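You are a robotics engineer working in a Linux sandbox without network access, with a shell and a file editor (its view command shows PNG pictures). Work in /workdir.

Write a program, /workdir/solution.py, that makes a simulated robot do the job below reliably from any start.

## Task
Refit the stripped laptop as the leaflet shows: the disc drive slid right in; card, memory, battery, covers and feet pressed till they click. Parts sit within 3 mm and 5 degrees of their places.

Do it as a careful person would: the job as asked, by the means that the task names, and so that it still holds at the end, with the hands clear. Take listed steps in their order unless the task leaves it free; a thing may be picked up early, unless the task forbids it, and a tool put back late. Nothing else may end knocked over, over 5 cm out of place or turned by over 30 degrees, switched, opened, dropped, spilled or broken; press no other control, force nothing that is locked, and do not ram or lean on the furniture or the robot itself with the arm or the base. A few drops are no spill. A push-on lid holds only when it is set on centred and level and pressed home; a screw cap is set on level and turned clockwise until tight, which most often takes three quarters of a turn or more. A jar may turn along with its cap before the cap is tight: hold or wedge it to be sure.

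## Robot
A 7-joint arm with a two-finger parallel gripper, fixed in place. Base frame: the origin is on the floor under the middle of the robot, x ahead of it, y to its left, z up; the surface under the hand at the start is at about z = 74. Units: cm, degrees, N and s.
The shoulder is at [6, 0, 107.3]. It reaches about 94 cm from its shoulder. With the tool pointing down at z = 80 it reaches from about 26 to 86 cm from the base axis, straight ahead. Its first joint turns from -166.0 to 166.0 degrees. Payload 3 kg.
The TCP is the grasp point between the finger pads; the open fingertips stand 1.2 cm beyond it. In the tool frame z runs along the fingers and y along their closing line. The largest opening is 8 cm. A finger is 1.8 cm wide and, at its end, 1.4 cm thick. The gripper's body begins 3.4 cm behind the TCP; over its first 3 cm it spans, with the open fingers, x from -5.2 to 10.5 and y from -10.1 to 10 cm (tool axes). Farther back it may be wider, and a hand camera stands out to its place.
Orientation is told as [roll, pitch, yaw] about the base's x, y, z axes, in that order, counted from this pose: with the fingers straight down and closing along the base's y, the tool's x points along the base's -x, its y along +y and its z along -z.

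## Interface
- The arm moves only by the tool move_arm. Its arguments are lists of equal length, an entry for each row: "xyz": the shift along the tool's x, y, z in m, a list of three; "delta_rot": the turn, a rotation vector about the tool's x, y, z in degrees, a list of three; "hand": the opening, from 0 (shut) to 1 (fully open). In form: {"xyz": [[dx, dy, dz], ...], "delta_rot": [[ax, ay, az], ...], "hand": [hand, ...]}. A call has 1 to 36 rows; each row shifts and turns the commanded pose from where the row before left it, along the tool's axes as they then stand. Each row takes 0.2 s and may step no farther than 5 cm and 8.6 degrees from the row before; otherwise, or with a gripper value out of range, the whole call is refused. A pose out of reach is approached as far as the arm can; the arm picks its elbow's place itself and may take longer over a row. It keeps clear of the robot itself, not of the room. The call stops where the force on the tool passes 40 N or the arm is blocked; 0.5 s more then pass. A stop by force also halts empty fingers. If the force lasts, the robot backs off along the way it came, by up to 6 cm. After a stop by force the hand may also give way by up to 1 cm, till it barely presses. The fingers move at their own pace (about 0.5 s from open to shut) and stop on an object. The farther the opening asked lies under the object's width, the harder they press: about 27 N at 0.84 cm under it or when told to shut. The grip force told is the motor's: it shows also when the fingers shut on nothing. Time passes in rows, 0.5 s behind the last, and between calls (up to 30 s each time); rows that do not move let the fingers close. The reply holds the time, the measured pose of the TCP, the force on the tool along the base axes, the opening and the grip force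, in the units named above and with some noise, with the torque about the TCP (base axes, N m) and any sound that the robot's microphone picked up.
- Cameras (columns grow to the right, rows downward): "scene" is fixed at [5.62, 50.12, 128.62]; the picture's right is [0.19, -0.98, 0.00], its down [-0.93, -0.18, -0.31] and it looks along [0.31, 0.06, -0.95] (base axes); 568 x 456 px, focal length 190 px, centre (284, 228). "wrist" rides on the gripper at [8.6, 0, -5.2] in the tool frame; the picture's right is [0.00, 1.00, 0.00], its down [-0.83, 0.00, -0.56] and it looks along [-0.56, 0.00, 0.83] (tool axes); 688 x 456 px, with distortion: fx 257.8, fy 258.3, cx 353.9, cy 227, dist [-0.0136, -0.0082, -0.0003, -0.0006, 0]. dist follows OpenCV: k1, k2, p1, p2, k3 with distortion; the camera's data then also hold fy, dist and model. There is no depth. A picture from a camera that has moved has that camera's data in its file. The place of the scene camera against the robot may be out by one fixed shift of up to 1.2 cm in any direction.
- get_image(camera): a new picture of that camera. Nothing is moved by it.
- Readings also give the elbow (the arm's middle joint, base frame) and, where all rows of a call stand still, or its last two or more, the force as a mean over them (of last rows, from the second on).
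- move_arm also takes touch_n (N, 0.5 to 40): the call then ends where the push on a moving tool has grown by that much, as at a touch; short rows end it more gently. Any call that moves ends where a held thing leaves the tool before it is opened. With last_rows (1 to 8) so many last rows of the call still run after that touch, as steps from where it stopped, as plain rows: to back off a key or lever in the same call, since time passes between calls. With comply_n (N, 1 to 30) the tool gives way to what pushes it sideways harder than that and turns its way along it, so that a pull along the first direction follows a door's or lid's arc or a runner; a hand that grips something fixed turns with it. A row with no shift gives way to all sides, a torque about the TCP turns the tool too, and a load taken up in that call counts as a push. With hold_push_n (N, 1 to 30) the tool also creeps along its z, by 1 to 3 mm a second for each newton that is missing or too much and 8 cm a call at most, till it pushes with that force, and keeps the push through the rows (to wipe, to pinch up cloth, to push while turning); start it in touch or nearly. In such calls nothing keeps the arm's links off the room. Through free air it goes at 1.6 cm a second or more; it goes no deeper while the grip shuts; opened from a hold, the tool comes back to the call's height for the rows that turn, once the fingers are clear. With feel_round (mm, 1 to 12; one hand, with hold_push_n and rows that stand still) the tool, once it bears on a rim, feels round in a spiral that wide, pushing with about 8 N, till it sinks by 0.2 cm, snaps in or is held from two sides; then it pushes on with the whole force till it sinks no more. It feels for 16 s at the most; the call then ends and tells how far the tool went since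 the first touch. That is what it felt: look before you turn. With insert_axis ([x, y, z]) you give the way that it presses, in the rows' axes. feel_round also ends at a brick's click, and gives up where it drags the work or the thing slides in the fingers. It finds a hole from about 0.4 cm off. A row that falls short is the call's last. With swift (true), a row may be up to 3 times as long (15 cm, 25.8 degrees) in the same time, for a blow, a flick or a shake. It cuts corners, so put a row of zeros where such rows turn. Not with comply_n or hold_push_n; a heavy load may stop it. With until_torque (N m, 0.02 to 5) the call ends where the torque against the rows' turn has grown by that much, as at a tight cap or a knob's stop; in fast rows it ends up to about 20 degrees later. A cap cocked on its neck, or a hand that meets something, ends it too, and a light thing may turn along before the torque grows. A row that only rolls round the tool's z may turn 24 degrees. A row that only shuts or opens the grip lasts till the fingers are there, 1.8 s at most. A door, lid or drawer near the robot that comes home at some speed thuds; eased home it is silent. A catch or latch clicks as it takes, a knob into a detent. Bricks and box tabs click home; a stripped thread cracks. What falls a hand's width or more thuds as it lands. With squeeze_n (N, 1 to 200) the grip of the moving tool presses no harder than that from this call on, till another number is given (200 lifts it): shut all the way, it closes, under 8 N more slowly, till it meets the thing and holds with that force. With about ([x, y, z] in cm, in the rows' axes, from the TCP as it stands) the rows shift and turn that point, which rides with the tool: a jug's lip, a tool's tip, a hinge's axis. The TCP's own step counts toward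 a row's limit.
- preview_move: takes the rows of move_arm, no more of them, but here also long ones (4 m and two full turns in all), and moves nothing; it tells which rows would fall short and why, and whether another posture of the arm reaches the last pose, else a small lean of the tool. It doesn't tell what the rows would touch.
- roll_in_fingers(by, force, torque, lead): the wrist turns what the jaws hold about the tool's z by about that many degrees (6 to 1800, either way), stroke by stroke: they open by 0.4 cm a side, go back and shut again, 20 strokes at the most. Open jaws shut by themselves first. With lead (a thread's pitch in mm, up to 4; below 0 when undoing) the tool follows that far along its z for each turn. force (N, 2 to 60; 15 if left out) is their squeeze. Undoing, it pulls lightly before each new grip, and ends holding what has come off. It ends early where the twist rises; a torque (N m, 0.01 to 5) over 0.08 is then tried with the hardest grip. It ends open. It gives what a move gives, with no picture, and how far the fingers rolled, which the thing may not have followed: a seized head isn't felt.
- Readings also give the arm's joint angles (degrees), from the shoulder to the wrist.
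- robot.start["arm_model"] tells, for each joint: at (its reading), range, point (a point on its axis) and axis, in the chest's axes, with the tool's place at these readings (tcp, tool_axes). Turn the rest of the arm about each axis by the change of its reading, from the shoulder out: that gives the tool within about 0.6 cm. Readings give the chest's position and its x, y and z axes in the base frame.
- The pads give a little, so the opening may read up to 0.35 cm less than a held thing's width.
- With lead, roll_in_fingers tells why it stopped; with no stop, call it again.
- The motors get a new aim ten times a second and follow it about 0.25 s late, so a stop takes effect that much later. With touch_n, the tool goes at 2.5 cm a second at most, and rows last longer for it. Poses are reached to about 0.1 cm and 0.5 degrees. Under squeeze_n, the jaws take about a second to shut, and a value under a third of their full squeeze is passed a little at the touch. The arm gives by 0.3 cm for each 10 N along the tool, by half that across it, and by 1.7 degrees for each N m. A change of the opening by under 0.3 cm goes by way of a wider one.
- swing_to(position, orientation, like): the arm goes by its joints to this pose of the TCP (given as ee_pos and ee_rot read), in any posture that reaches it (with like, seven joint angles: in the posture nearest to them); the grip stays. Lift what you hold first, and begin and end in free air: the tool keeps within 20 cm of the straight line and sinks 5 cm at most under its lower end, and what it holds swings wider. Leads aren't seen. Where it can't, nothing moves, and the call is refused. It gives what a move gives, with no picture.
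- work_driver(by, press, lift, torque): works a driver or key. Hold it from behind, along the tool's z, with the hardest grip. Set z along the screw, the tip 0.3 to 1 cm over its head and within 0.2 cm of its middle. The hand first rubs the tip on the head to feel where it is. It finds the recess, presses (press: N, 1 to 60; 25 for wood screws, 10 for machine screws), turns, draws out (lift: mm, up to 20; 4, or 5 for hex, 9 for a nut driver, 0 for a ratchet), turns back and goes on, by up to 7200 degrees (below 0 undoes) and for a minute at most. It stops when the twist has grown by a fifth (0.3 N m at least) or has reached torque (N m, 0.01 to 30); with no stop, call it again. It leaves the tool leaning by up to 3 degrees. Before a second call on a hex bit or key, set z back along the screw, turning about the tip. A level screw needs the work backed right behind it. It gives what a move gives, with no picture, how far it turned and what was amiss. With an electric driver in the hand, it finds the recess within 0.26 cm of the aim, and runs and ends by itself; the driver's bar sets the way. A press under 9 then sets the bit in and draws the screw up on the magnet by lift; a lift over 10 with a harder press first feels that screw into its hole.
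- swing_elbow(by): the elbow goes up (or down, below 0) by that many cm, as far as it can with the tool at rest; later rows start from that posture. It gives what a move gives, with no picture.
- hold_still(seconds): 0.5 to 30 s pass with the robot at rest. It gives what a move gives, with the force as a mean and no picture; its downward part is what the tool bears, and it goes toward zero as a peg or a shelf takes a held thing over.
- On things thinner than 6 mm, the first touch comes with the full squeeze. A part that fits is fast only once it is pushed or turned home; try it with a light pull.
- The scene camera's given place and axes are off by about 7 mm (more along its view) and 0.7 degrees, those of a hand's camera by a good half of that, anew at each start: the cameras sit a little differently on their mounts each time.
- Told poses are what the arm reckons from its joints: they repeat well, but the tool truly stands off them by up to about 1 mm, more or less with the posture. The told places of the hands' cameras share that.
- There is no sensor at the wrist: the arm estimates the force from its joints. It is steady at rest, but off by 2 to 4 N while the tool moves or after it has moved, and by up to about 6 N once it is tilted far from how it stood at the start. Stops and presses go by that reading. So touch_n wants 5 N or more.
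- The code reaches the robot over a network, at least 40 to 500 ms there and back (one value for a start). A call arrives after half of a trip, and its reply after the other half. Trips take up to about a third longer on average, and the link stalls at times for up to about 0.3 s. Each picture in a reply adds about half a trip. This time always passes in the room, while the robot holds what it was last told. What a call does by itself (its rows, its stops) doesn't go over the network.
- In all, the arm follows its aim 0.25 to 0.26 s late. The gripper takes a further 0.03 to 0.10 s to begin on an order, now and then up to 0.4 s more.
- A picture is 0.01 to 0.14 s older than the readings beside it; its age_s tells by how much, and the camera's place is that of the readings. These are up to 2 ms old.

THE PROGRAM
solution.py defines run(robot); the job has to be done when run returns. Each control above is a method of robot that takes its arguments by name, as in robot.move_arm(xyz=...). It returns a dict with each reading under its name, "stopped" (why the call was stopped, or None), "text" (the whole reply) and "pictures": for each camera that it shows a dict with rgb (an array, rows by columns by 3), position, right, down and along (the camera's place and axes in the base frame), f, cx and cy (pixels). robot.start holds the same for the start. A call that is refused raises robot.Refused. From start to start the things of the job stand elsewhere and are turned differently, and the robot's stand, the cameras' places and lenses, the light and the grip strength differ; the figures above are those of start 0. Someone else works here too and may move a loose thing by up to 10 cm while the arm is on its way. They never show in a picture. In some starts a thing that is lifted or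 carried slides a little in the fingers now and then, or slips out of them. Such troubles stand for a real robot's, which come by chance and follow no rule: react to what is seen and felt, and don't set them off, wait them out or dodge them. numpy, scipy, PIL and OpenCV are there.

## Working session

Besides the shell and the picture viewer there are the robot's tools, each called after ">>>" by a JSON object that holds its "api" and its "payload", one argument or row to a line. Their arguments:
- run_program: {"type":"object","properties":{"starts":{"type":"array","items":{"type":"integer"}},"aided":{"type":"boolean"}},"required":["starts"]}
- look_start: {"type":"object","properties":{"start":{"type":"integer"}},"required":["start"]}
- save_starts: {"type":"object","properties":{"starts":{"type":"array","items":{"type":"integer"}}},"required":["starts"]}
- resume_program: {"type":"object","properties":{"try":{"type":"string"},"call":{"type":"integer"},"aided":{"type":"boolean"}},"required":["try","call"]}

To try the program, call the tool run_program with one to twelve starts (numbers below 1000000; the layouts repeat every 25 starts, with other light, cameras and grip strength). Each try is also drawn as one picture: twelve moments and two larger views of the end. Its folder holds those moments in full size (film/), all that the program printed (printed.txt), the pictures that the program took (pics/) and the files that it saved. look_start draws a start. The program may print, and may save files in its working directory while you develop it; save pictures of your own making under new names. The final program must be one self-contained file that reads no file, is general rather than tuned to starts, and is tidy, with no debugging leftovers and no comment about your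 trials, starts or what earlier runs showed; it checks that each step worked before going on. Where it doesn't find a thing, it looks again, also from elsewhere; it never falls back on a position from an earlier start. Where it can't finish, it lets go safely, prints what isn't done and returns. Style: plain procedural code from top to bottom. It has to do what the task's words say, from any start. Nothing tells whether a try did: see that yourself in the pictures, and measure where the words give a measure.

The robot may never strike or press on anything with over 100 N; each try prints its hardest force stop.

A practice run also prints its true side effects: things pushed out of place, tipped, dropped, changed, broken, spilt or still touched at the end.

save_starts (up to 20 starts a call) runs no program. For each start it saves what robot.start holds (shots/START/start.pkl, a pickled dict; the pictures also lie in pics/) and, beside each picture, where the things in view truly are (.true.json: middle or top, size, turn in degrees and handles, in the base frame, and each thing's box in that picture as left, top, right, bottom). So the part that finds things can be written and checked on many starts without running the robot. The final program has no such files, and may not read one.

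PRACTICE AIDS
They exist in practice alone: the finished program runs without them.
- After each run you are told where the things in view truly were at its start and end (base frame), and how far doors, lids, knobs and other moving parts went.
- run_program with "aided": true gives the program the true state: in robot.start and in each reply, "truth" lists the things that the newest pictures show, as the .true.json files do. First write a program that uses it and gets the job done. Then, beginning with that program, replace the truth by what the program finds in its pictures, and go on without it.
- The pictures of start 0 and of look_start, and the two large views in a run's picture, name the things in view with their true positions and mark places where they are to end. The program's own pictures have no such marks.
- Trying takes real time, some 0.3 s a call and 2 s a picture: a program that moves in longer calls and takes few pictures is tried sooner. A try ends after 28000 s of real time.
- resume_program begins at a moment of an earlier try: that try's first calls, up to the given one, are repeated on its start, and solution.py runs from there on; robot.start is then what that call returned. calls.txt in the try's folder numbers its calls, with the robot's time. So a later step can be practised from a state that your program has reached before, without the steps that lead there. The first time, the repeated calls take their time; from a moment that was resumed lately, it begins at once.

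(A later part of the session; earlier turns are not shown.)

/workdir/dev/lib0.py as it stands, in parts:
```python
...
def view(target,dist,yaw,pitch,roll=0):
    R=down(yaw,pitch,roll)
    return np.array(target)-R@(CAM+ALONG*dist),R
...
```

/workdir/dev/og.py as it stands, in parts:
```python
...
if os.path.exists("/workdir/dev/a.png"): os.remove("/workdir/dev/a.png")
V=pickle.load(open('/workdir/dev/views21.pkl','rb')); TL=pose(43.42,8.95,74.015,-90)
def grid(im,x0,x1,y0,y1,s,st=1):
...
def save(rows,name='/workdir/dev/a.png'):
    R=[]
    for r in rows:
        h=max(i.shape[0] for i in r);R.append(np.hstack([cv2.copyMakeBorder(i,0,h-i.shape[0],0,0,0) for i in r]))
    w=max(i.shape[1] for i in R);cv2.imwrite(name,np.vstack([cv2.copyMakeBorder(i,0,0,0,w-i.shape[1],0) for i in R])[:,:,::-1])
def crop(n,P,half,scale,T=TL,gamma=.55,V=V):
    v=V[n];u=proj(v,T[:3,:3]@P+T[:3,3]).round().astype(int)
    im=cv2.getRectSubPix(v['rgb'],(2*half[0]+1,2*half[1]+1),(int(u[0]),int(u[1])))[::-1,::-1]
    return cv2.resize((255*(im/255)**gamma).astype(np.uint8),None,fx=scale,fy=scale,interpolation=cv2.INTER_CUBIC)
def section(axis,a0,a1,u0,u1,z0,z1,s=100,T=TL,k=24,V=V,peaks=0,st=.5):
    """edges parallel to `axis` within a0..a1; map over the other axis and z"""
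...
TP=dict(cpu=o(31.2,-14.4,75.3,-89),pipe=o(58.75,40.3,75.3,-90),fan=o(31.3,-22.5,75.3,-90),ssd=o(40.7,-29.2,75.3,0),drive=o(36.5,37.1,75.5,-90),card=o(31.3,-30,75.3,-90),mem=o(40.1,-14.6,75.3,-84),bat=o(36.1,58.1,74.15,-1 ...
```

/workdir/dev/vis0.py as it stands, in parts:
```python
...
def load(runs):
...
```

View /workdir/dev/a.png

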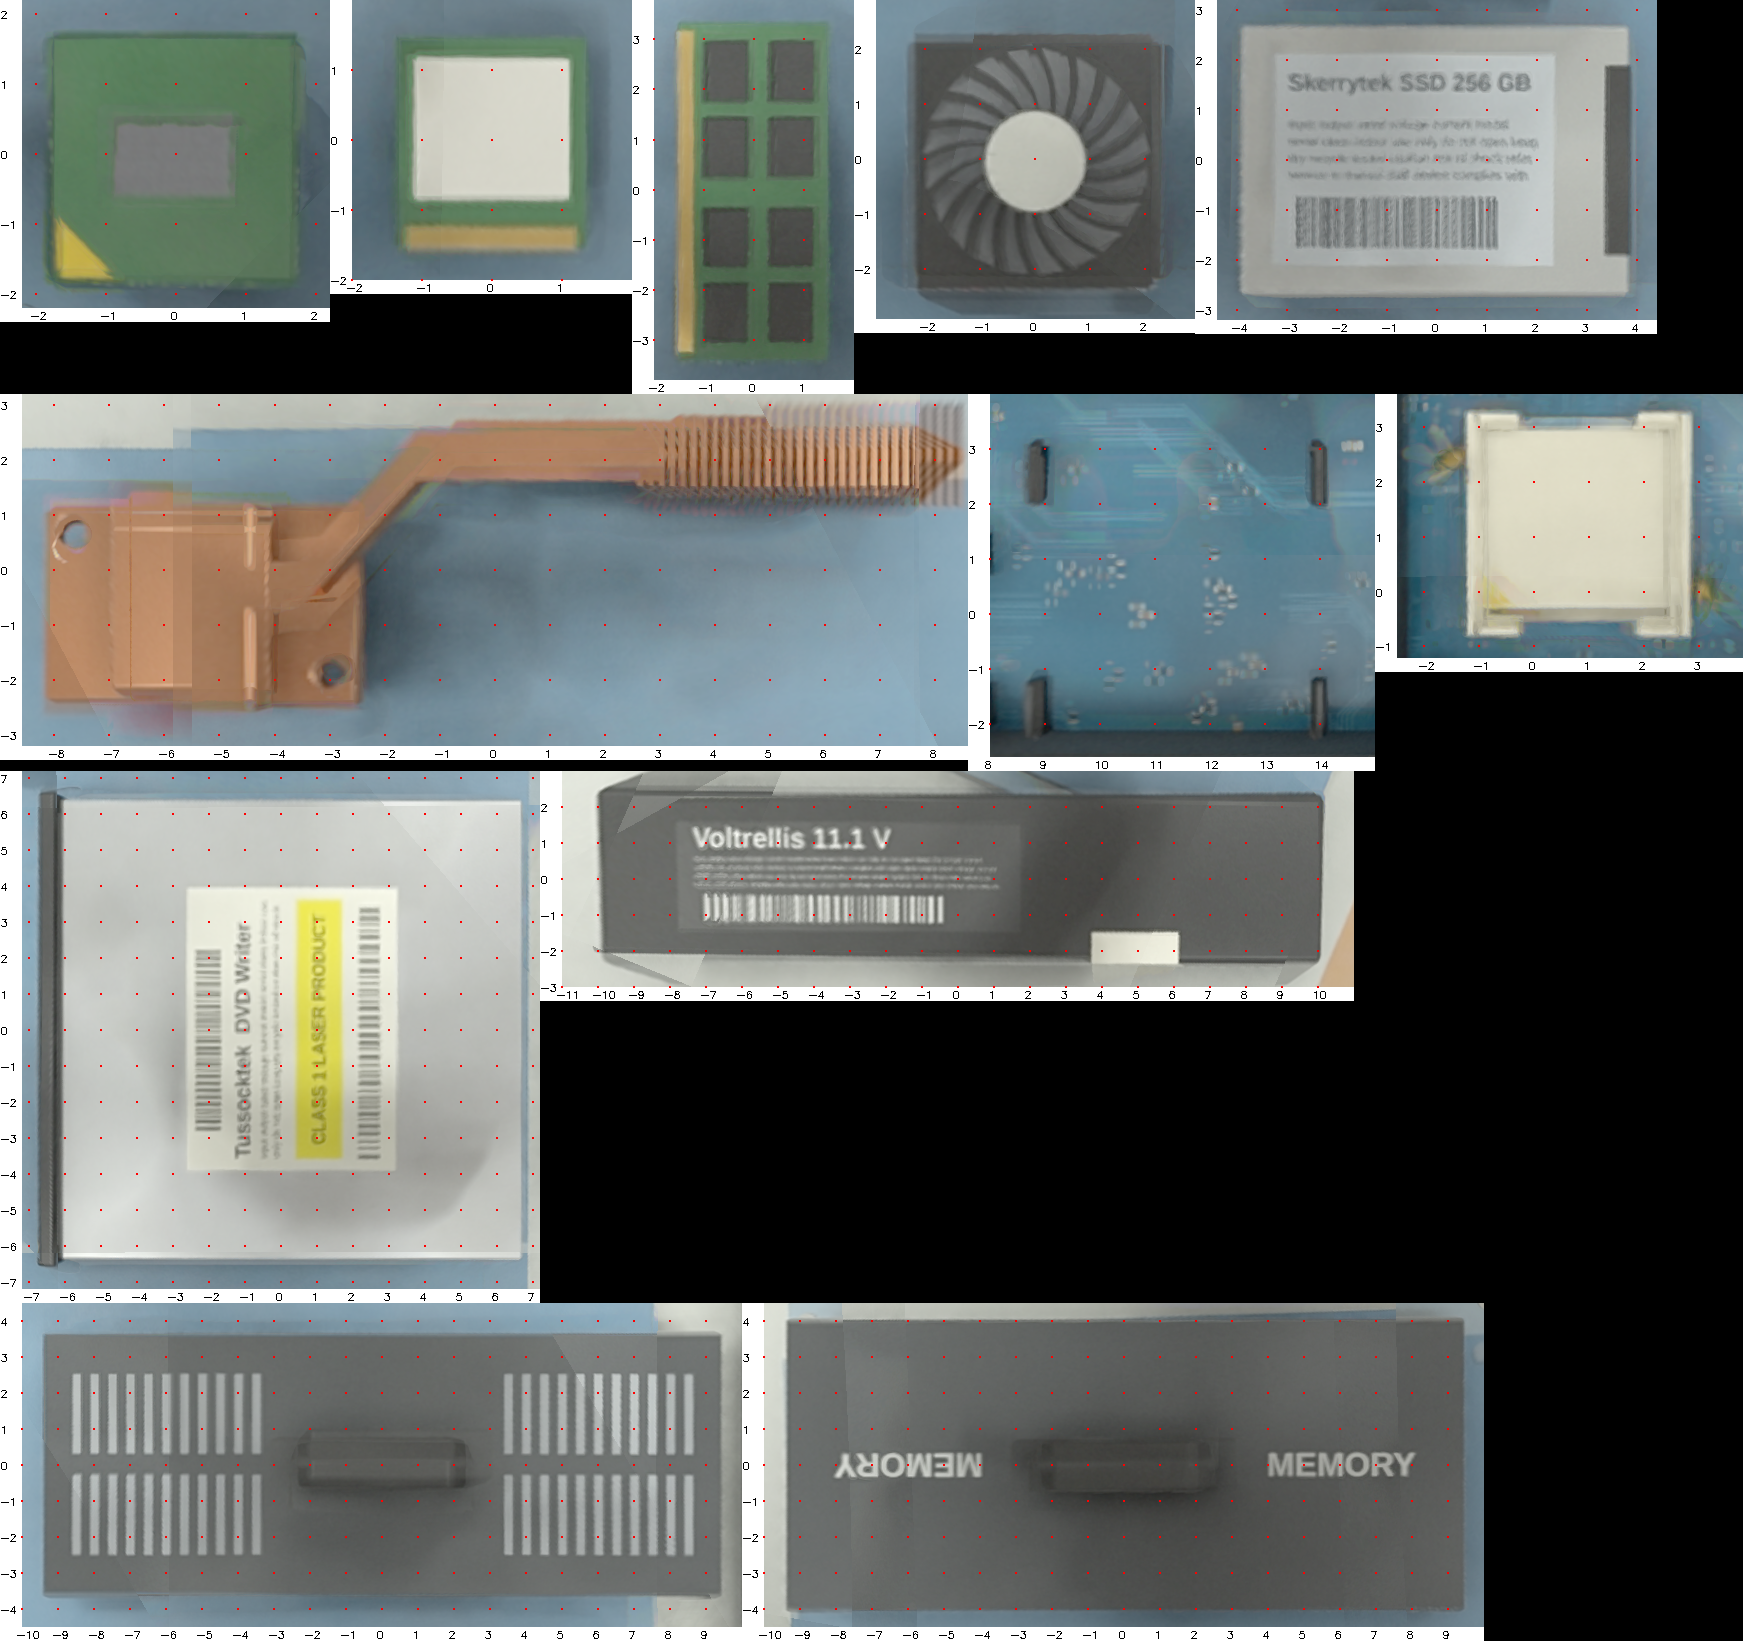

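```bash
cd /workdir/dev; python3 -c "
from og import *
F=load(['006_start21'])
def c(n,u0,u1,v0,v1,s):
    im=F[n]['rgb'][v0:v1,u0:u1][::-1,::-1]; return cv2.resize((255*np.clip(im/170,0,1)**.5).astype(np.uint8),None,fx=s,fy=s,interpolation=cv2.INTER_CUBIC)
save([[c('fing1',150,250,305,400,4),c('fing0.25',270,420,305,400,4),c('fing0',285,400,305,400,4)],
[crop('card_180',[0,0,.5],(85,60),2.5,TP['fan']),crop('card_90',[0,0,.5],(65,60),2.5,TP['fan']),crop('foot_0',[0,0,.8],(45,42),3.5,TP['foot']),crop('pipe_90',[-4,0,.5],(70,60),2.5,TP['pipe'])]])
"
```

```text
(no output)
```

View /workdir/dev/a.png

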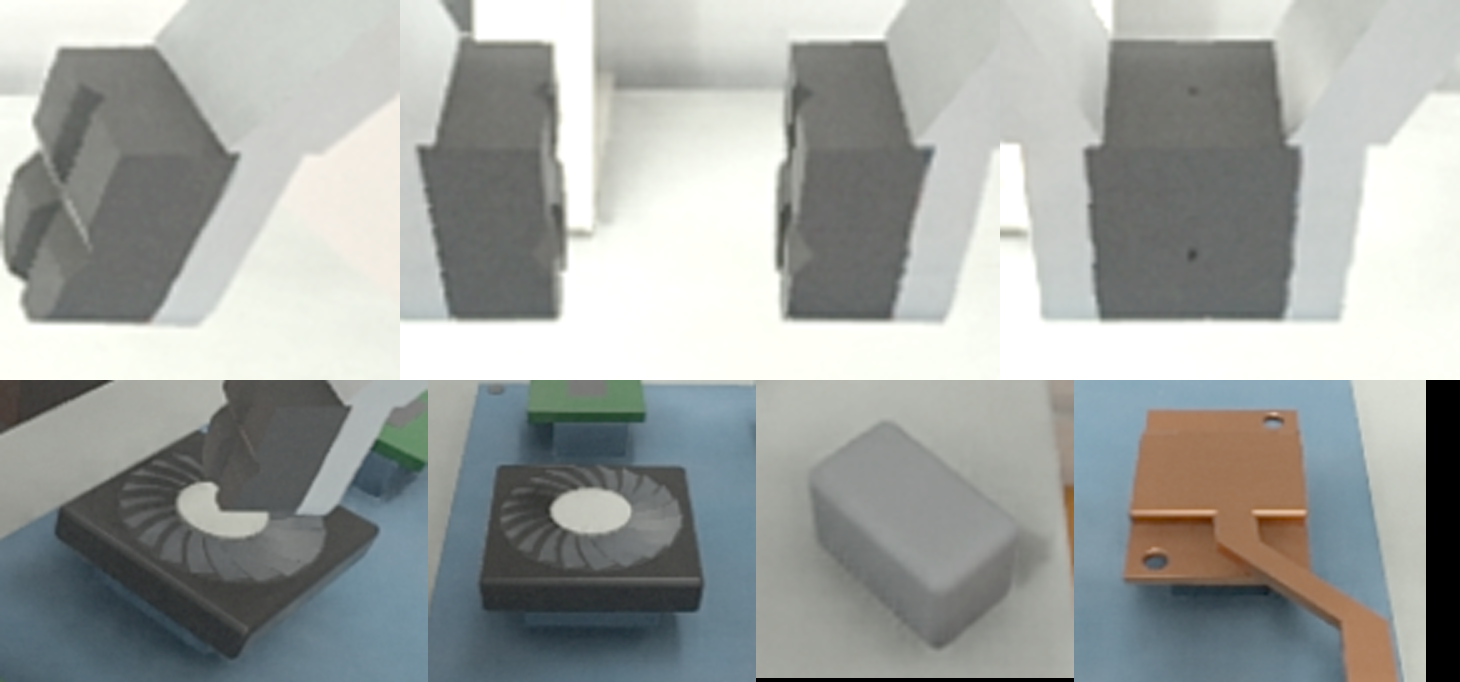

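```bash
cd /workdir/dev; python3 -c "
from og import *
def S(l,*a,**k): print(l,end=': '); section(*a,s=100,**k)
S('bay mouth z (edges along y; x,z)','y',-8,0,-17.3,-16,-.2,3.5,peaks=7)
S('bat floor back(y,z)','x',-8,-3,6,12,-.2,3.5,peaks=6)
S('bat sides L','y',7.5,10.5,-11,-9.5,.8,3.5,peaks=3);S('bat sides R','y',7.5,10.5,9.5,11,.8,3.5,peaks=3)
S('notch','x',-1.5,1.5,4.2,6,1,3.5,peaks=6);S('notch x','y',5.4,6.3,-3,3,2.8,3.5,peaks=2)
S('foot R x','y',8.4,9.2,11.8,15.2,2,3.5,peaks=6);S('foot R y','x',12.7,14.3,7.5,10,2,3.5,peaks=6)
S('foot L x','y',8.4,9.2,-15.2,-11.8,2,3.5,peaks=6);S('foot L y','x',-14.3,-12.7,7.5,10,2,3.5,peaks=6)
S('key x','y',-8.5,-7,-13.6,-12.9,3,3.4,peaks=1);S('key x','y',-8.5,-7,-7.7,-7,3,3.4,peaks=1);S('key y','x',-8,-7.5,-9.2,-6,3,3.4,peaks=2)
S('fan rails','y',2.2,2.9,8.3,14.5,1.5,2.6,peaks=8)
S('ssd pad y','x',10.5,12.5,-9.6,-4.4,1.9,2.3,peaks=2)
S('cpu y','x',2,2.6,-1.3,3.7,1.6,2.5,peaks=6);S('cpu floor y','x',0.2,1.4,-1.3,3.7,1.6,2.5,peaks=4)
P=TP['pipe']
S('pipe x','y',-2.2,-1.2,-8.5,-2,-.3,1.2,T=P,peaks=8);S('pipe y','x',-6.3,-4.2,-3,1.6,-.3,1.2,T=P,peaks=6);S('tube y','x',-.8,2.5,1,3,-.3,1.4,T=P,peaks=4);S('fin y','x',3.8,7.5,1,3,-.3,1.5,T=P,peaks=4)
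D=TP['drive']
S('drive bezel','y',-5,5,-7.2,-5.6,-.3,1.7,T=D,peaks=5);S('drive back','y',-5,5,6,7.2,-.3,1.7,T=D,peaks=3);S('drive y','x',-5,5,-7,-5.8,-.3,1.7,T=D,peaks=3);S('drive y','x',-5,5,5.8,7,-.3,1.7,T=D,peaks=3);S('drive lab','y',-3,3,-3,3.6,1,1.6,T=D,peaks=6)
S('vent rib','x',-1.5,1.5,-4,4,-.2,1.4,T=TP['vent'],peaks=8);S('vent rib x','y',-.3,.3,-2.7,2.7,0,1.4,T=TP['vent'],peaks=4)
S('mat R x','y',-14,-4,16.9,19.5,-.3,.8,peaks=2);S('mat R x','y',-14,-4,41,48,-.3,.8,peaks=4);S('mat R y','x',26,38,-21,-14,-.3,.8,peaks=4)
S('mat L x','y',-12,-2,-44,-38,-.3,.8,peaks=2);S('mat L y','x',-40,-20,-21,-14,-.3,.8,peaks=4);S('mat L y','x',-40,-20,16,21,-.3,.8,peaks=2)
"
```

```text
bay mouth z (edges along y; x,z): (-17.14,2.37|5) (-16.80,3.00|5) (-16.71,0.77|5) (-16.71,1.53|5) (-16.66,2.87|5) (-16.66,3.17|7) (-16.66,0.10|5)
bat floor back(y,z): (6.62,3.21|6) (11.38,1.38|7) (11.54,1.25|5) (11.57,0.96|4) (11.72,1.15|5) (11.95,0.90|4)
bat sides L: (-10.38,0.94|4) (-10.26,3.16|7) (-10.22,1.44|4)
bat sides R: (9.71,3.19|4) (10.21,1.48|4) (10.26,3.19|6)
notch: (4.58,2.94|7) (4.60,1.74|6) (4.87,3.00|5) (4.92,3.19|7) (4.92,2.94|5) (5.20,3.21|6)
notch x: (-2.19,3.19|7) (2.20,3.19|7)
foot R x: (12.28,3.19|7) (14.34,3.44|5) (14.55,3.33|5) (14.67,2.85|4) (14.74,3.21|8) (14.80,2.69|5)
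foot R y: (8.06,3.21|6) (8.24,3.42|5) (9.04,3.44|5) (9.16,3.38|5) (9.54,3.19|7) (9.54,2.73|6)
foot L x: (-14.71,3.19|7) (-14.47,3.33|5) (-13.27,3.44|5) (-12.81,3.44|5) (-12.63,3.38|5) (-12.25,3.19|7)
foot L y: (8.09,3.19|7) (9.18,3.42|4) (9.38,2.88|5) (9.39,3.27|5) (9.54,3.17|7) (9.55,2.73|6)
key x: (-13.13,3.23|8)
key x: (-7.29,3.25|8)
key y: (-8.71,3.25|8) (-6.46,3.23|8)
fan rails: (8.71,2.04|7) (8.71,1.77|6) (8.93,1.70|7) (8.98,1.94|6) (13.83,1.95|6) (13.84,1.76|7) (14.08,2.06|7) (14.09,1.77|6)
ssd pad y: (-9.29,2.07|7) (-4.71,2.04|8)
cpu y: (-0.94,1.91|5) (-0.86,1.77|6) (-0.85,2.23|8) (-0.81,1.69|6) (3.23,1.71|6) (3.25,2.23|8)
cpu floor y: (-0.88,1.65|5) (-0.61,1.94|8) (3.00,1.96|8) (3.29,1.68|5)
pipe x: (-8.41,0.34|7) (-8.10,0.69|8) (-3.87,0.99|7) (-3.08,0.69|6) (-2.62,0.85|6) (-2.50,0.51|6) (-2.38,0.73|8) (-2.38,0.60|6)
pipe y: (-2.59,0.33|5) (-2.58,0.93|6) (-2.41,0.55|5) (-2.38,1.09|7) (-2.33,0.52|5) (1.12,1.14|7)
tube y: (1.04,1.24|5) (1.52,1.15|7) (1.52,0.90|6) (2.42,1.07|7)
fin y: (1.22,0.23|6) (1.66,-0.11|7) (2.42,1.12|7) (2.51,0.23|6)
drive bezel: (-6.67,1.38|7) (-6.32,1.29|6) (-6.29,1.14|6) (-6.12,1.42|6) (-6.08,1.25|8)
drive back: (6.67,1.26|8) (6.70,0.04|6) (6.89,0.23|4)
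drive y: (-6.50,0.99|5) (-6.37,1.44|5) (-6.36,1.27|7)
drive y: (6.38,1.25|7) (6.55,1.42|5) (6.79,0.57|5)
drive lab: (-1.68,1.28|6) (-1.21,1.31|7) (-0.88,1.31|7) (0.44,1.31|8) (0.87,1.31|6) (1.66,1.30|8)
vent rib: (-3.92,0.31|5) (-3.63,0.19|7) (-0.69,0.99|6) (-0.62,0.30|6) (-0.60,0.96|6) (0.64,1.05|5) (0.67,-0.15|5) (3.66,0.19|7)
vent rib x: (-2.54,1.35|6) (-2.39,0.38|6) (-2.26,0.98|5) (2.39,1.01|6)
mat R x: (17.60,0.46|4) (17.67,0.31|4)
mat R x: (42.56,0.29|6) (42.62,0.18|6) (47.81,0.11|5) (47.95,-0.04|7)
mat R y: (-20.00,-0.09|8) (-16.25,0.23|6) (-16.20,0.33|6) (-16.09,0.59|6)
mat L x: (-43.88,0.79|3) (-43.78,0.52|3)
mat L y: (-19.95,-0.05|8) (-16.20,0.21|7) (-16.07,0.57|5) (-15.71,0.29|5)
mat L y: (17.18,0.62|6) (18.45,0.20|6)
```

```bash
mkdir -p /workdir/src; cd /workdir/src; cat > 00_head.py <<'E'
"""Refits the stripped laptop in the order of its leaflet.

Lengths are in cm, angles in degrees, and poses are 4 x 4 matrices in the base frame. The laptop's frame lies on the
bench under its middle, with x to the right and y toward the battery bay, as in the leaflet's view from above. A part's
frame lies in its underside and has the laptop's axes once the part is fitted.
"""
import cv2
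import numpy as np
from scipy.spatial.transform import Rotation


# ---------------------------------------------------------------- poses

def pose(position=(0, 0, 0), yaw=0.0):
    T = turn([0, 0, yaw])
    T[:3, 3] = position
    return T


def turn(vector, about=(0, 0, 0)):
    T = np.eye(4)
    T[:3, :3] = cv2.Rodrigues(np.radians(np.asarray(vector, float)))[0]
    T[:3, 3] = about - T[:3, :3] @ about
    return T


def inverse(T):
    return np.linalg.inv(T)


def apply(T, points):
    return np.asarray(points, float) @ T[:3, :3].T + T[:3, 3]


def raised(T, height):
    return pose([0, 0, height]) @ T


def wrap(angle, period=360.0):
    return (angle + period / 2) % period - period / 2


def yaw_of(T):
    return np.degrees(np.arctan2(T[1, 0] - T[0, 1], T[0, 0] + T[1, 1]))


def tilt_of(T):
    return np.degrees(np.arccos(np.clip(T[2, 2], -1, 1)))


def gap(A, B):
    """The shift and the rotation vector, along the base axes, that lead from pose A to pose B."""
    return np.r_[B[:3, 3] - A[:3, 3], Rotation.from_matrix(B[:3, :3] @ A[:3, :3].T).as_rotvec(degrees=True)]


def moved(T, step):
    return pose(step[:3]) @ turn(step[3:], T[:3, 3]) @ T


def length(vector):
    return float(np.linalg.norm(vector))


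E
cat > 10_shapes.py <<'E'
# ---------------------------------------------------------------- shapes

def rectangle(x0, x1, y0, y1):
    return [(x0, y0), (x1, y0), (x1, y1), (x0, y1)]


def circle(x, y, radius):
    return [(x + radius * np.cos(a), y + radius * np.sin(a)) for a in np.arange(20) * np.pi / 10]


def line(*points):
    return [("edge", a, b) for a, b in zip(points, points[1:])]


def outline(corners, z):
    return line(*[(x, y, z) for x, y in corners + corners[:1]])


def paint(corners, z, colour):
    return [("face", corners, z, colour)]


def patch(corners, z, colour):
    return outline(corners, z) + paint(corners, z, colour)


def solid(x0, x1, y0, y1, z0, z1):
    return [("solid", (min(x0, x1), min(y0, y1), z0), (max(x0, x1), max(y0, y1), z1))]


def box(x0, x1, y0, y1, z0, z1, colour):
    corners = rectangle(x0, x1, y0, y1)
    uprights = [("edge", (x, y, z0), (x, y, z1)) for x, y in corners if z1 - z0 > 0.7]
    return solid(x0, x1, y0, y1, z0, z1) + patch(corners, z1, colour) + outline(corners, z0) + uprights


def shape(pieces, spacing=0.2):
    """Points along a thing's edges, the boxes that can hide them, and its coloured faces as seen from above."""
    points, tangents, lines = [], [], []
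    for number, (_, a, b) in enumerate(p for p in pieces if p[0] == "edge"):
        along = np.subtract(b, a)
        count = max(1, int(min(length(along) / spacing, 8 + length(along) / spacing / 3)))
        points += [a + along * (i + 1) / (count + 1) for i in range(count)]
        tangents += [along / length(along)] * count
        lines += [number] * count
    return {"points": np.array(points).reshape(-1, 3), "tangents": np.array(tangents).reshape(-1, 3),
            "lines": np.array(lines, int), "faces": [p[1:] for p in pieces if p[0] == "face"],
            "solids": np.array([p[1:] for p in pieces if p[0] == "solid"], float).reshape(-1, 2, 3)}


def laptop_pieces():
    top, ledge = 3.2, 2.95
    pieces = paint(rectangle(-16.7, 16.7, -11.4, 11.4), top, "dark") + solid(-16.66, 16.66, -11.38, 11.38, 0, 1.38)
    pieces += line((-16.67, -10.4, top), (-16.67, 10.4, top)) + line((16.67, -10.4, top), (16.67, 10.4, top))
    pieces += line((-15.7, -11.38, top), (15.7, -11.38, top)) + line((-10.2, 11.38, 1.38), (10.2, 11.38, 1.38))
    pieces += solid(-16.66, -2.9, -11.38, 5.2, 1, top) + solid(16.1, 16.66, -11.38, 5.2, 1, top)
    pieces += solid(-2.9, -2.6, -11.1, 4.9, 1, ledge) + solid(15.8, 16.1, -11.1, 4.9, 1, ledge)
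    for y0, y1, inner0, inner1 in ((-11.38, -11.1, -11.38, -10.8), (-2.9, -2.5, -3.2, -2.2), (4.9, 5.2, 4.6, 5.2)):
        pieces += solid(-2.9, 16.1, y0, y1, 1, top) + solid(-2.9, 16.1, inner0, inner1, 1, ledge)
    for s in (-1, 1):
        rim = [(15.7, 11.38), (10.25, 11.38), (10.25, 6.62), (2.2, 6.62), (2.2, 5.2), (0, 5.2)]
        pieces += line(*[(s * x, y, top) for x, y in rim])
        pieces += solid(s * 10.25, s * 16.66, 5.2, 11.38, 1, top) + solid(s * 2.2, s * 10.25, 5.2, 6.62, 1, top)
        pieces += outline(rectangle(s * 12.27, s * 14.73, 8.07, 9.53), top)
    for y0, y1 in ((-11.1, -2.9), (-2.5, 4.9)):
        pieces += outline(rectangle(-2.9, 16.1, y0, y1), top)
        pieces += patch(rectangle(-2.6, 15.8, y0 + 0.3, y1 - 0.3), ledge, "board")
    pieces += patch(rectangle(-13.12, -7.3, -8.71, -6.47), 3.24, "light")
    pieces += patch(rectangle(-1.26, 2.86, -0.85, 3.25), 2.23, "light")
    pieces += patch(rectangle(5.2, 7.4, -1.5, 0.9), 2.2, "dark") + line((4.6, 1.47, 2.46), (8.0, 1.47, 2.46))
    pieces += solid(4.6, 8.0, 1.27, 1.47, 1.7, 2.46) + solid(4.6, 8.0, -2.07, -1.87, 1.7, 2.5)
    for x in (0.6, 5.2):
        pieces += patch(rectangle(x - 1.0, x + 1.3, -10.0, -4.0), 2.31, "dark")
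        pieces += line((x - 1.33, -10, 2.32), (x - 1.33, -4, 2.32)) + line((x - 1.8, -8.7, 2.3), (x - 1.8, -5.3, 2.3))
        pieces += solid(x - 1.8, x + 1.8, -10.68, -10.45, 1.7, 2.75) + solid(x - 1.8, x + 1.8, -3.55, -3.32, 1.7, 2.75)
    pieces += patch(rectangle(8.4, 14.8, -9.3, -4.7), 2.06, "dark") + solid(7.42, 7.62, -9.9, -4.1, 1.7, 2.5)
    return pieces


def memory_pieces():
    pieces = box(-1.5, 1.5, -3.38, 3.38, 0, 0.26, "green") + paint(rectangle(-1.5, -1.18, -3.23, 3.23), 0.27, "gold")
    pieces += line((-1.18, -3.2, 0.27), (-1.18, 3.2, 0.27))
    for x in (-0.5, 0.8):
        for y in (-2.4, -0.9, 0.9, 2.4):
            pieces += patch(rectangle(x - 0.45, x + 0.45, y - 0.58, y + 0.58), 0.28, "dark")
    return pieces


def pipe_pieces():
    tube = [(1.5, -0.45), (2.35, -0.45), (4.4, 2.15), (8.3, 2.15), (8.3, 3.05), (3.95, 3.05), (1.9, 0.45), (1.5, 0.45)]
    pieces = box(-2.85, 2.85, -1.75, 1.75, 0.55, 0.71, "copper") + solid(-1.5, 1.5, -1.75, 1.75, 0.55, 1.12)
    pieces += line(*[(x, y, 1.12) for x, y in [(1.5, 1.75), (-1.5, 1.75), (-1.5, -1.75), (1.5, -1.75)] + tube[:4]])
    pieces += line(*[(x, y, 1.12) for x, y in tube[4:] + [(1.5, 1.75)]]) + paint(tube, 1.12, "copper")
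    pieces += line((4.4, 2.15, 0.88), (8.3, 2.15, 0.88)) + line((4.4, 3.05, 0.88), (8.3, 3.05, 0.88))
    pieces += solid(4.0, 8.3, 2.15, 3.05, 0.88, 1.12) + box(8.3, 13.1, 2.15, 3.05, 0, 1.15, "copper")
    return pieces + outline(circle(-2.35, 1.2, 0.27)[::2], 0.71) + outline(circle(2.35, -1.2, 0.27)[::2], 0.71)


def cover_pieces(half, vented):
    pieces = box(-9.45, 9.45, -half, half, 0, 0.2, "dark") + solid(-2.3, 2.3, -0.62, 0.62, 0.2, 1.05)
    for s in (-1, 1):
        if vented:
            for y0, y1 in ((-2.5, -0.3), (0.3, 2.5)):
                pieces += paint(rectangle(s * 3.4, s * 8.6, y0, y1), 0.22, "print")
                for x in np.arange(3.5, 8.6, 2.5):
                    pieces += outline(rectangle(s * x - 0.11, s * x + 0.11, y0, y1), 0.24)
        else:
            pieces += paint(rectangle(s * 4.0, s * 8.0, -0.32, 0.32), 0.22, "print")
    return pieces


def finger_pieces(opening):
    """The fingers in the tool frame: the edges of their pads that face the camera, and their bulk."""
    pieces = solid(-5.2, 3.2, -10, 10, -9, -3.5)
    for s in (-1, 1):
        y = opening / 2
        pieces += line((0.87, s * (y + 0.15), 1.17), (0.87, s * (y + 0.75), 1.17))
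        pieces += line((0.87, s * (y + 0.86), 1.05), (0.87, s * (y + 0.86), -0.5))
        pieces += line((-0.87, s * (y + 0.15), -0.65), (-0.87, s * (y + 0.75), -0.65))
        pieces += solid(-0.95, 0.95, s * (y - 0.05), s * (y + 1.5), -0.75, 1.27)
        pieces += solid(-1.1, 1.1, s * (y + 0.7), s * (y + 2.8), -3.6, -0.6)
        pieces += solid(-1.1, 1.1, s * y, s * (y + 2.8), -3.6, -2.6)
    return pieces


PIECES = {
    "laptop": laptop_pieces(),
    "processor": box(-1.75, 1.75, -1.75, 1.75, 0, 0.3, "green")
    + patch(rectangle(-0.85, 0.85, -0.55, 0.55), 0.31, "metal")
    + patch([(-1.65, -1.65), (-0.85, -1.65), (-1.65, -0.85)], 0.31, "gold"),
    "fan": box(-2.38, 2.38, -2.38, 2.38, 0.02, 0.98, "dark") + paint(circle(0, 0, 2.05), 1.0, "print")
    + patch(circle(0, 0, 0.92), 1.02, "light"),
    "heat pipe": pipe_pieces(),
    "card": box(-1.35, 1.35, -1.5, 1.5, 0, 0.3, "green") + patch(rectangle(-1.1, 1.1, -0.78, 1.22), 0.32, "light")
    + paint(rectangle(-1.2, 1.2, -1.5, -1.2), 0.31, "gold") + line((-1.2, -1.2, 0.31), (1.2, -1.2, 0.31)),
    "memory": memory_pieces(),
    "disk": box(-3.89, 3.89, -2.69, 2.69, 0, 0.78, "metal") + patch(rectangle(-3.25, 2.35, -2.1, 2.1), 0.8, "light")
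    + paint(rectangle(-2.9, 2.0, -1.8, 1.8), 0.8, "metal") + paint(rectangle(3.4, 3.9, -1.9, 1.9), 0.8, "dark")
    + line((3.9, -1.9, 0.8), (3.4, -1.9, 0.8), (3.4, 1.9, 0.8), (3.9, 1.9, 0.8)),
    "drive": box(-6.1, 6.68, -6.38, 6.38, 0, 1.26, "metal") + box(-6.68, -6.12, -6.58, 6.58, 0, 1.4, "dark")
    + patch(rectangle(-2.6, 3.2, -3.92, 3.92), 1.3, "light") + paint(rectangle(-2.4, 2.8, -3.6, 3.6), 1.3, "metal")
    + patch(rectangle(0.44, 1.66, -3.58, 3.58), 1.3, "yellow"),
    "vented cover": cover_pieces(3.65, True),
    "plain cover": cover_pieces(4.05, False),
    "battery": box(-10.17, 10.17, -2.32, 2.32, 0.03, 1.82, "dark") + paint(rectangle(-7.2, 0, -1.2, 1.4), 1.85, "print")
    + patch(rectangle(3.8, 6.2, -2.35, -1.5), 1.88, "light"),
    "foot": box(-1.16, 1.16, -0.66, 0.66, 0.04, 1.56, "grey"),
}
SHAPES = {name: shape(pieces) for name, pieces in PIECES.items()}


E
cat > 20_vision.py <<'E'
# ---------------------------------------------------------------- fitting shapes to the edges in pictures

def camera_of(picture):
    left, _, right = np.linalg.svd(np.array([picture["right"], picture["down"], picture["along"]]).T)
    T = pose(picture["position"])
    T[:3, :3] = left @ right
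    return T


def make_view(picture):
    lens = (picture["f"], picture.get("fy", picture["f"]), picture["cx"], picture["cy"])
    return {"image": cv2.GaussianBlur(np.asarray(picture["rgb"], np.float32), (0, 0), 0.6), "lens": lens,
            "dist": np.asarray(picture.get("dist", np.zeros(5)), float), "camera": camera_of(picture), "blockers": []}


def project(view, points):
    local = (points - view["camera"][:3, 3]) @ view["camera"][:3, :3]
    depth = np.maximum(local[..., 2], 0.01)
    x, y = local[..., 0] / depth, local[..., 1] / depth
    (fx, fy, cx, cy), (k1, k2, p1, p2, k3) = view["lens"], view["dist"]
    r = np.minimum(x * x + y * y, 4.0)
    xc, yc = np.clip(x, -2, 2), np.clip(y, -2, 2)
    scale = 1 + r * (k1 + r * (k2 + r * k3))
    return np.stack([fx * (x * scale + 2 * p1 * xc * yc + p2 * (r + 2 * xc * xc)) + cx,
                     fy * (y * scale + 2 * p2 * xc * yc + p1 * (r + 2 * yc * yc)) + cy], -1)


def sample(image, pixels):
    pixels = np.clip(pixels, -5, 2000).astype(np.float32)
    return cv2.remap(image, pixels[..., 0], pixels[..., 1], cv2.INTER_LINEAR, borderMode=cv2.BORDER_REPLICATE)


def in_sight(view, points, blockers):
    """Which points lie in the picture with no box of the blockers, pairs of shape and pose, before them."""
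    pixels = project(view, points)
    seen = np.all((pixels > 4) & (pixels < np.array(view["image"].shape[1::-1]) - 5), axis=-1)
    for blocker, T in list(blockers) + view["blockers"]:
        eye = apply(inverse(T), view["camera"][:3, 3])
        rays = apply(inverse(T), points[seen]) - eye + 1e-9
        clear = np.ones(len(rays), bool)
        for low, high in blocker["solids"]:
            a, b = (low + 0.012 - eye) / rays, (high - 0.012 - eye) / rays
            enter, leave = np.minimum(a, b).max(1), np.maximum(a, b).min(1)
            clear &= (enter >= leave) | (enter > 1) | (leave < 0)
        seen[seen] = clear
    return seen


def match_edges(view, thing, T, blockers, reach):
    """For each edge point in sight: how far off the picture's edge is (px), how clear it is, and px per cm of shift."""
    points = apply(T, thing["points"])
    seen = in_sight(view, points, [(thing, T)] + list(blockers))
    points = points[seen]
    if not len(points):
        return points, points, np.zeros(0), np.zeros(0), seen
    pixels = project(view, points)
    slopes = np.stack([project(view, points + 0.01 * axis) - pixels for axis in np.eye(3)], -1) * 100
    along = np.einsum("nij,nj->ni", slopes, thing["tangents"][seen] @ T[:3, :3].T)
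    along /= np.linalg.norm(along, axis=1, keepdims=True) + 1e-9
    across = along[:, ::-1] * [1, -1]
    steps = np.arange(-np.ceil(reach) - 1.5, np.ceil(reach) + 1.6, 0.5)
    probes = pixels[:, None] + steps[:, None] * across[:, None]
    profile = sum(sample(view["image"], probes + k * along[:, None]) for k in (-3, -1.5, 0, 1.5, 3)) / 5
    strength = np.linalg.norm(profile[:, 3:] - profile[:, :-3], axis=2)
    before, peak, after = strength[:, :-2], strength[:, 1:-1], strength[:, 2:]
    offsets = steps[2:-3] + 0.25 + 0.25 * np.clip((after - before) / np.maximum(2 * peak - before - after, 1e-6), -1, 1)
    contrast = peak / (4 + 0.06 * profile.mean((1, 2)))[:, None] * ((peak >= before) & (peak > after))
    best = np.arange(len(points)), np.argmax(np.sqrt(contrast) * np.exp(-(offsets / reach) ** 2), axis=1)
    clarity = contrast[best] ** 3 / (1 + contrast[best] ** 3)
    return points, np.einsum("ni,nij->nj", across, slopes), offsets[best], clarity, seen


def trust(offsets, clarity, reach):
    return clarity / (1 + (offsets / (0.35 * reach)) ** 2) ** 2


def fit(thing, T, views, slack, blockers=(), reaches=(5, 4, 3, 2, 2, 1.5, 1.5), axes=np.eye(3)):
    """The pose near T that lays the thing's edges on those in the views, and the share of its edges found there.

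    slack tells how far T may be off: three shifts and three turns along the given axes.
    """
    basis = np.kron(np.eye(2), axes)
    prior = basis @ np.diag(1 / np.square(slack)) @ basis.T
    guess, support = T, 0.0
    for reach in reaches:
        matches = [match_edges(view, thing, T, blockers, reach)[:4] for view in views]
        points, slopes, offsets, clarity = (np.concatenate(column) for column in zip(*matches))
        if len(points) < 8:
            return guess, 0.0
        rows = np.c_[slopes, np.radians(np.cross(points - T[:3, 3], slopes))]
        weighted = rows.T * trust(offsets, clarity, reach)
        T = moved(T, np.linalg.solve(weighted @ rows + prior, weighted @ offsets + prior @ gap(T, guess)))
        support = float(np.mean(clarity * np.exp(-offsets ** 2 / 1.5)))
    return T, support


E
cd ../dev; cat > eng.py <<'E'
import glob,pickle,os,sys,time
for f in sorted(glob.glob('/workdir/src/*.py')): exec(compile(open(f).read(),f,'exec'),globals())
np.set_printoptions(suppress=True,linewidth=200,precision=2)
def views21():
    out={}
    for n,v in pickle.load(open('/workdir/dev/views21.pkl','rb')).items():
        K=v['K'];w=make_view(dict(rgb=v['rgb'],f=K[0,0],fy=K[1,1],cx=K[0,2],cy=K[1,2],dist=v['dist'],position=v['C'],right=v['R'][:,0],down=v['R'][:,1],along=v['R'][:,2]))
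        c0=pose(v['C0']);c0[:3,:3]=v['R0'];w['tool']=c0@inverse(M0);w['blockers']=[(shape(finger_pieces(8)),w['tool'])];out[n]=w
    return out
M0=pose([8.6,0,-5.2]);a=np.radians(34.25);M0[:3,:3]=np.array([[0,1,0],[-np.cos(a),0,-np.sin(a)],[-np.sin(a),0,np.cos(a)]]).T
def overlay(view,items,centre=None,half=(70,55),scale=3,blockers=(),gamma=.6):
    H,W=view['image'].shape[:2]
    c=np.array([W//2,H//2]) if centre is None else project(view,np.array(centre,float)).round().astype(int)
    if centre is None: half=(W//2-1,H//2-1)
    c=np.clip(c,0,[W-1,H-1])
    im=cv2.getRectSubPix((255*(view['image']/255)**gamma).astype(np.uint8),(2*half[0]+1,2*half[1]+1),(int(c[0]),int(c[1])))
    im=cv2.resize(im,None,fx=scale,fy=scale,interpolation=cv2.INTER_CUBIC if scale>1 else cv2.INTER_AREA)
    for k,(th,T) in enumerate(items):
        P=apply(T,th['points']);P=P[in_sight(view,P,list(items)+list(blockers))]
        for u in (project(view,P)-c+half+.5)*scale:
            x,y=int(round(u[0])),int(round(u[1]))
            if x>0 and y>0: im[y-1:y+1,x-1:x+1]=[(255,0,0),(255,0,255),(0,255,255)][min(k,2)]
    return im[::-1,::-1].copy()
def save(rows,name='/workdir/dev/a.png'):
    R=[]
    for r in rows:
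        h=max(i.shape[0] for i in r);R.append(np.hstack([cv2.copyMakeBorder(i,0,h-i.shape[0],0,2,0) for i in r]))
    w=max(i.shape[1] for i in R);cv2.imwrite(name,np.vstack([cv2.copyMakeBorder(i,0,2,0,w-i.shape[1],0) for i in R])[:,:,::-1])
def chunks(l,n): return [l[i:i+n] for i in range(0,len(l),n)]
def label(im,t): im=np.ascontiguousarray(im); cv2.putText(im,str(t),(3,13),0,.45,(0,0,0),3); cv2.putText(im,str(t),(3,13),0,.45,(255,255,0),1); return im
if os.path.exists('/workdir/dev/a.png'): os.remove('/workdir/dev/a.png')
def line_report(name,thing,pieces,obs,thr=0.025):
    E=[p for p in pieces if p[0]=='edge'];rows={}
    for v,T,bl in obs:
        P,g,o,c,seen=match_edges(v,thing,T,bl,3)
        for l,gi,oi,ci in zip(thing['lines'][seen],g@T[:3,:3],o,c): rows.setdefault(l,[]).append((*gi,oi,ci))
    for l,r in sorted(rows.items()):
        r=np.array(r);d=np.zeros(3)
        if r[:,4].sum()<12 and r[:,4].mean()>.3:continue
        for s in(4,3,2,1.5,1.5):
            w=trust(r[:,3]-r[:,:3]@d,r[:,4],s);d=np.linalg.solve((r[:,:3].T*w)@r[:,:3]+np.eye(3)*(100+w.sum()*3),(r[:,:3].T*w)@r[:,3])
        sup=np.mean(r[:,4]*np.exp(-(r[:,3]-r[:,:3]@d)**2/1.5))
        if length(d)>thr and len(r)>10: print('  ',name,np.array(E[l][1]),np.array(E[l][2]),'d',d,'n',len(r),'sup %.2f'%sup)
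E
cat > f1.py <<'E'
from eng import *
import og
V=views21();ims=[]
names=dict(cpu='processor',pipe='heat pipe',fan='fan',ssd='disk',drive='drive',card='card',mem='memory',bat='battery',vent='vented cover',plain='plain cover',foot='foot',L='laptop')
og.TP['L']=og.TL;og.TP['pipe']=og.TP['pipe']@pose([-5.24,-.63,0]);out={}
for k,n in names.items():
    T0=og.TP[k];c=T0[:3,3]
    vs=sorted([v for v in V.values() if in_sight(v,c[None]+[0,0,1],[])[0]],key=lambda v:length(v['camera'][:3,3]-c))[:40 if k=='L' else 8]
    T,s=fit(SHAPES[n],T0,vs,[.2,.2,.02,.2,.2,2] if k!='bat' else [.2,.2,.2,2,2,2]);out[n]=T
    print(n,gap(T0,T),'%.2f'%s);line_report('',SHAPES[n],PIECES[n],[(v,T,[]) for v in vs],.035)
    if k in('pipe','bat','foot','L'): ims.append(overlay(vs[0],[(SHAPES[n],T)],apply(T,[4,0,0]) if k!='foot' else c+[0,0,1],(190,90) if k!='foot' else (50,45),2 if k!='foot' else 4))
pickle.dump(out,open('poses21.pkl','wb'));save(chunks(ims,2))
E
python3 f1.py
```

```text
processor [-0.08  0.03  0.03 -0.07  0.05 -0.14] 0.68
    [-0.85 -0.55  0.31] [ 0.85 -0.55  0.31] d [-0.   -0.07  0.02] n 64 sup 0.94
    [ 0.85 -0.55  0.31] [0.85 0.55 0.31] d [ 0.05 -0.    0.03] n 40 sup 0.92
    [0.85 0.55 0.31] [-0.85  0.55  0.31] d [-0.    0.05  0.03] n 64 sup 0.93
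    [-0.85  0.55  0.31] [-0.85 -0.55  0.31] d [-0.07  0.    0.02] n 40 sup 0.90
    [-0.85 -1.65  0.31] [-1.65 -0.85  0.31] d [0.03 0.03 0.01] n 40 sup 0.95
heat pipe [-0.01  0.    0.   -0.1   0.15 -0.04] 0.55
    [-2.85 -1.75  0.71] [ 2.85 -1.75  0.71] d [ 0.   -0.04  0.05] n 86 sup 0.68
    [2.85 1.75 0.71] [-2.85  1.75  0.71] d [0.   0.07 0.05] n 60 sup 0.82
    [-2.85  1.75  0.71] [-2.85 -1.75  0.71] d [ 0.03 -0.    0.02] n 73 sup 0.92
    [2.85 1.75 0.55] [-2.85  1.75  0.55] d [ 0.   -0.04  0.02] n 24 sup 0.76
    [3.95 3.05 1.12] [1.9  0.45 1.12] d [ 0.03 -0.02 -0.05] n 104 sup 0.29
    [1.5  0.45 1.12] [1.5  1.75 1.12] d [-0.03  0.   -0.03] n 48 sup 0.57
    [4.4  2.15 0.88] [8.3  2.15 0.88] d [-0.    0.04 -0.02] n 84 sup 0.73
    [8.3  2.15 1.15] [13.1   2.15  1.15] d [ 0.   -0.06 -0.02] n 106 sup 0.77
    [13.1   2.15  1.15] [13.1   3.05  1.15] d [-0.   -0.    0.07] n 20 sup 0.90
    [8.3  2.15 0.  ] [13.1   2.15  0.  ] d [ 0.   -0.05  0.04] n 77 sup 0.68
    [8.3  2.15 0.  ] [8.3  2.15 1.15] d [0.04 0.01 0.  ] n 30 sup 0.62
    [13.1   2.15  0.  ] [13.1   2.15  1.15] d [-0.03 -0.04  0.  ] n 20 sup 0.39
fan [-0.03  0.01 -0.   -0.   -0.02  0.76] 0.48
    [-2.38 -2.38  0.98] [ 2.38 -2.38  0.98] d [ 0.    0.04 -0.08] n 99 sup 0.52
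    [ 2.38 -2.38  0.98] [2.38 2.38 0.98] d [-0.03  0.   -0.03] n 120 sup 0.46
    [2.38 2.38 0.98] [-2.38  2.38  0.98] d [-0.   -0.05 -0.08] n 108 sup 0.66
    [-2.38  2.38  0.98] [-2.38 -2.38  0.98] d [ 0.04 -0.   -0.11] n 90 sup 0.56
    [ 2.38 -2.38  0.02] [2.38 2.38 0.02] d [ 0.   -0.    0.06] n 45 sup 0.68
    [-2.38 -2.38  0.02] [-2.38 -2.38  0.98] d [ 0.06  0.03 -0.  ] n 16 sup 0.88
    [ 2.38 -2.38  0.02] [ 2.38 -2.38  0.98] d [-0.08  0.01  0.  ] n 20 sup 0.67
    [2.38 2.38 0.02] [2.38 2.38 0.98] d [-0.01 -0.04  0.  ] n 16 sup 0.80
disk [-0.01  0.    0.03 -0.01  0.13 -0.17] 0.75
    [ 3.89 -2.69  0.78] [3.89 2.69 0.78] d [ 0.01 -0.   -0.04] n 80 sup 0.75
    [-3.89 -2.69  0.  ] [ 3.89 -2.69  0.  ] d [ 0.   -0.    0.05] n 61 sup 0.94
    [ 3.89 -2.69  0.  ] [3.89 2.69 0.  ] d [-0.05 -0.    0.03] n 32 sup 0.88
    [ 3.4 -1.9  0.8] [3.4 1.9 0.8] d [-0.04 -0.    0.02] n 70 sup 0.99
drive [ 0.02 -0.   -0.01 -0.15 -0.03 -0.06] 0.77
    [ 6.68 -6.38  1.26] [6.68 6.38 1.26] d [-0.03 -0.    0.03] n 174 sup 0.78
    [-6.1   6.38  1.26] [-6.1  -6.38  1.26] d [0.05 0.   0.04] n 192 sup 0.98
    [6.68 6.38 0.  ] [-6.1   6.38  0.  ] d [-0.    0.01  0.04] n 111 sup 0.90
    [-6.1   6.38  0.  ] [-6.1  -6.38  0.  ] d [ 0.05  0.   -0.  ] n 29 sup 0.97
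    [-6.12 -6.58  1.4 ] [-6.12  6.58  1.4 ] d [ 0.05 -0.   -0.11] n 218 sup 0.83
    [-6.12 -6.58  0.  ] [-6.12  6.58  0.  ] d [ 0.07 -0.   -0.  ] n 29 sup 0.97
    [-6.12  6.58  0.  ] [-6.12  6.58  1.4 ] d [0.04 0.03 0.  ] n 23 sup 0.41
    [-6.68  6.58  0.  ] [-6.68  6.58  1.4 ] d [ 0.04 -0.    0.  ] n 13 sup 0.87
card [-0.04  0.01  0.03 -0.02  0.11 -0.05] 0.85
memory [-0.02  0.03  0.01 -0.12  0.11 -0.01] 0.69
    [-1.5  -3.38  0.  ] [ 1.5  -3.38  0.  ] d [ 0.   -0.   -0.04] n 46 sup 0.46
    [-0.95 -2.98  0.28] [-0.05 -2.98  0.28] d [ 0.   -0.05  0.02] n 28 sup 0.93
    [-0.95 -1.82  0.28] [-0.95 -2.98  0.28] d [-0.04  0.    0.  ] n 35 sup 0.73
    [-0.95 -1.48  0.28] [-0.05 -1.48  0.28] d [ 0.   -0.05  0.  ] n 28 sup 0.94
    [-0.05 -1.48  0.28] [-0.05 -0.32  0.28] d [-0.02 -0.    0.03] n 35 sup 0.85
    [-0.95 -0.32  0.28] [-0.95 -1.48  0.28] d [-0.04 -0.    0.  ] n 35 sup 0.68
    [-0.95  0.32  0.28] [-0.05  0.32  0.28] d [ 0.   -0.05  0.  ] n 28 sup 0.94
    [-0.05  1.48  0.28] [-0.95  1.48  0.28] d [0.   0.02 0.03] n 28 sup 0.97
    [-0.95  1.48  0.28] [-0.95  0.32  0.28] d [-0.05  0.    0.01] n 35 sup 0.68
    [-0.95  1.82  0.28] [-0.05  1.82  0.28] d [ 0.   -0.05 -0.  ] n 28 sup 0.95
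    [-0.05  2.98  0.28] [-0.95  2.98  0.28] d [-0.    0.02  0.04] n 28 sup 0.97
    [-0.95  2.98  0.28] [-0.95  1.82  0.28] d [-0.05  0.    0.02] n 35 sup 0.68
    [ 0.35 -2.98  0.28] [ 1.25 -2.98  0.28] d [-0.   -0.04  0.03] n 32 sup 0.84
    [ 0.35 -1.82  0.28] [ 0.35 -2.98  0.28] d [-0.04 -0.    0.01] n 40 sup 0.95
    [ 0.35 -1.48  0.28] [ 1.25 -1.48  0.28] d [-0.   -0.04  0.03] n 32 sup 0.84
    [ 1.25 -1.48  0.28] [ 1.25 -0.32  0.28] d [-0.03 -0.    0.03] n 40 sup 0.88
    [ 0.35 -0.32  0.28] [ 0.35 -1.48  0.28] d [-0.04  0.    0.01] n 40 sup 0.95
    [0.35 0.32 0.28] [1.25 0.32 0.28] d [-0.   -0.05  0.02] n 32 sup 0.84
    [1.25 0.32 0.28] [1.25 1.48 0.28] d [-0.03  0.    0.04] n 40 sup 0.87
    [1.25 1.48 0.28] [0.35 1.48 0.28] d [-0.    0.02  0.03] n 28 sup 0.95
    [0.35 1.48 0.28] [0.35 0.32 0.28] d [-0.05  0.    0.02] n 38 sup 0.95
    [0.35 1.82 0.28] [1.25 1.82 0.28] d [-0.   -0.05 -0.  ] n 28 sup 0.94
    [1.25 1.82 0.28] [1.25 2.98 0.28] d [-0.03 -0.    0.04] n 35 sup 0.88
    [1.25 2.98 0.28] [0.35 2.98 0.28] d [-0.    0.02  0.04] n 28 sup 0.96
    [0.35 2.98 0.28] [0.35 1.82 0.28] d [-0.05 -0.    0.02] n 35 sup 0.96
battery [ 0.08 -0.05  0.01 -1.94  0.02 -0.26] 0.74
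    [-10.17   2.32   1.82] [-10.17  -2.32   1.82] d [ 0.04 -0.    0.01] n 58 sup 0.99
    [-10.17  -2.32   0.03] [10.17 -2.32  0.03] d [ 0.    0.06 -0.01] n 81 sup 0.79
    [10.17 -2.32  0.03] [10.17  2.32  0.03] d [-0.06  0.    0.  ] n 15 sup 0.84
    [10.17  2.32  0.03] [-10.17   2.32   0.03] d [ 0.   -0.01  0.04] n 207 sup 0.74
    [-10.17  -2.32   0.03] [-10.17  -2.32   1.82] d [ 0.03  0.05 -0.  ] n 16 sup 0.98
    [10.17 -2.32  0.03] [10.17 -2.32  1.82] d [-0.03  0.05 -0.  ] n 16 sup 0.97
    [10.17  2.32  0.03] [10.17  2.32  1.82] d [-0.03 -0.02  0.  ] n 40 sup 0.94
    [ 3.8  -2.35  1.88] [ 6.2  -2.35  1.88] d [-0.    0.    0.04] n 84 sup 0.87
    [ 6.2  -2.35  1.88] [ 6.2  -1.5   1.88] d [0.01 0.   0.03] n 28 sup 0.99
vented cover [ 0.   -0.01  0.01 -0.12  0.   -0.05] 0.88
    [-9.45 -3.65  0.  ] [ 9.45 -3.65  0.  ] d [ 0.   -0.01  0.04] n 72 sup 0.51
plain cover [ 0.   -0.02  0.01 -0.03  0.03  0.08] 0.82
foot [-0.07  0.04 -0.02 -0.02  0.01  0.34] 0.48
    [-1.16 -0.66  1.56] [ 1.16 -0.66  1.56] d [ 0.   -0.05 -0.06] n 88 sup 0.68
    [ 1.16 -0.66  1.56] [1.16 0.66 1.56] d [ 0.02 -0.   -0.05] n 38 sup 0.54
    [1.16 0.66 1.56] [-1.16  0.66  1.56] d [ 0.   -0.   -0.06] n 75 sup 0.65
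    [-1.16  0.66  1.56] [-1.16 -0.66  1.56] d [-0.01 -0.   -0.07] n 48 sup 0.71
    [1.16 0.66 0.04] [-1.16  0.66  0.04] d [-0.   -0.03  0.03] n 37 sup 0.34
    [-1.16  0.66  0.04] [-1.16  0.66  1.56] d [ 0.01 -0.03  0.  ] n 42 sup 0.57
laptop [ 0.   -0.01 -0.   -0.02  0.02 -0.03] 0.82
```

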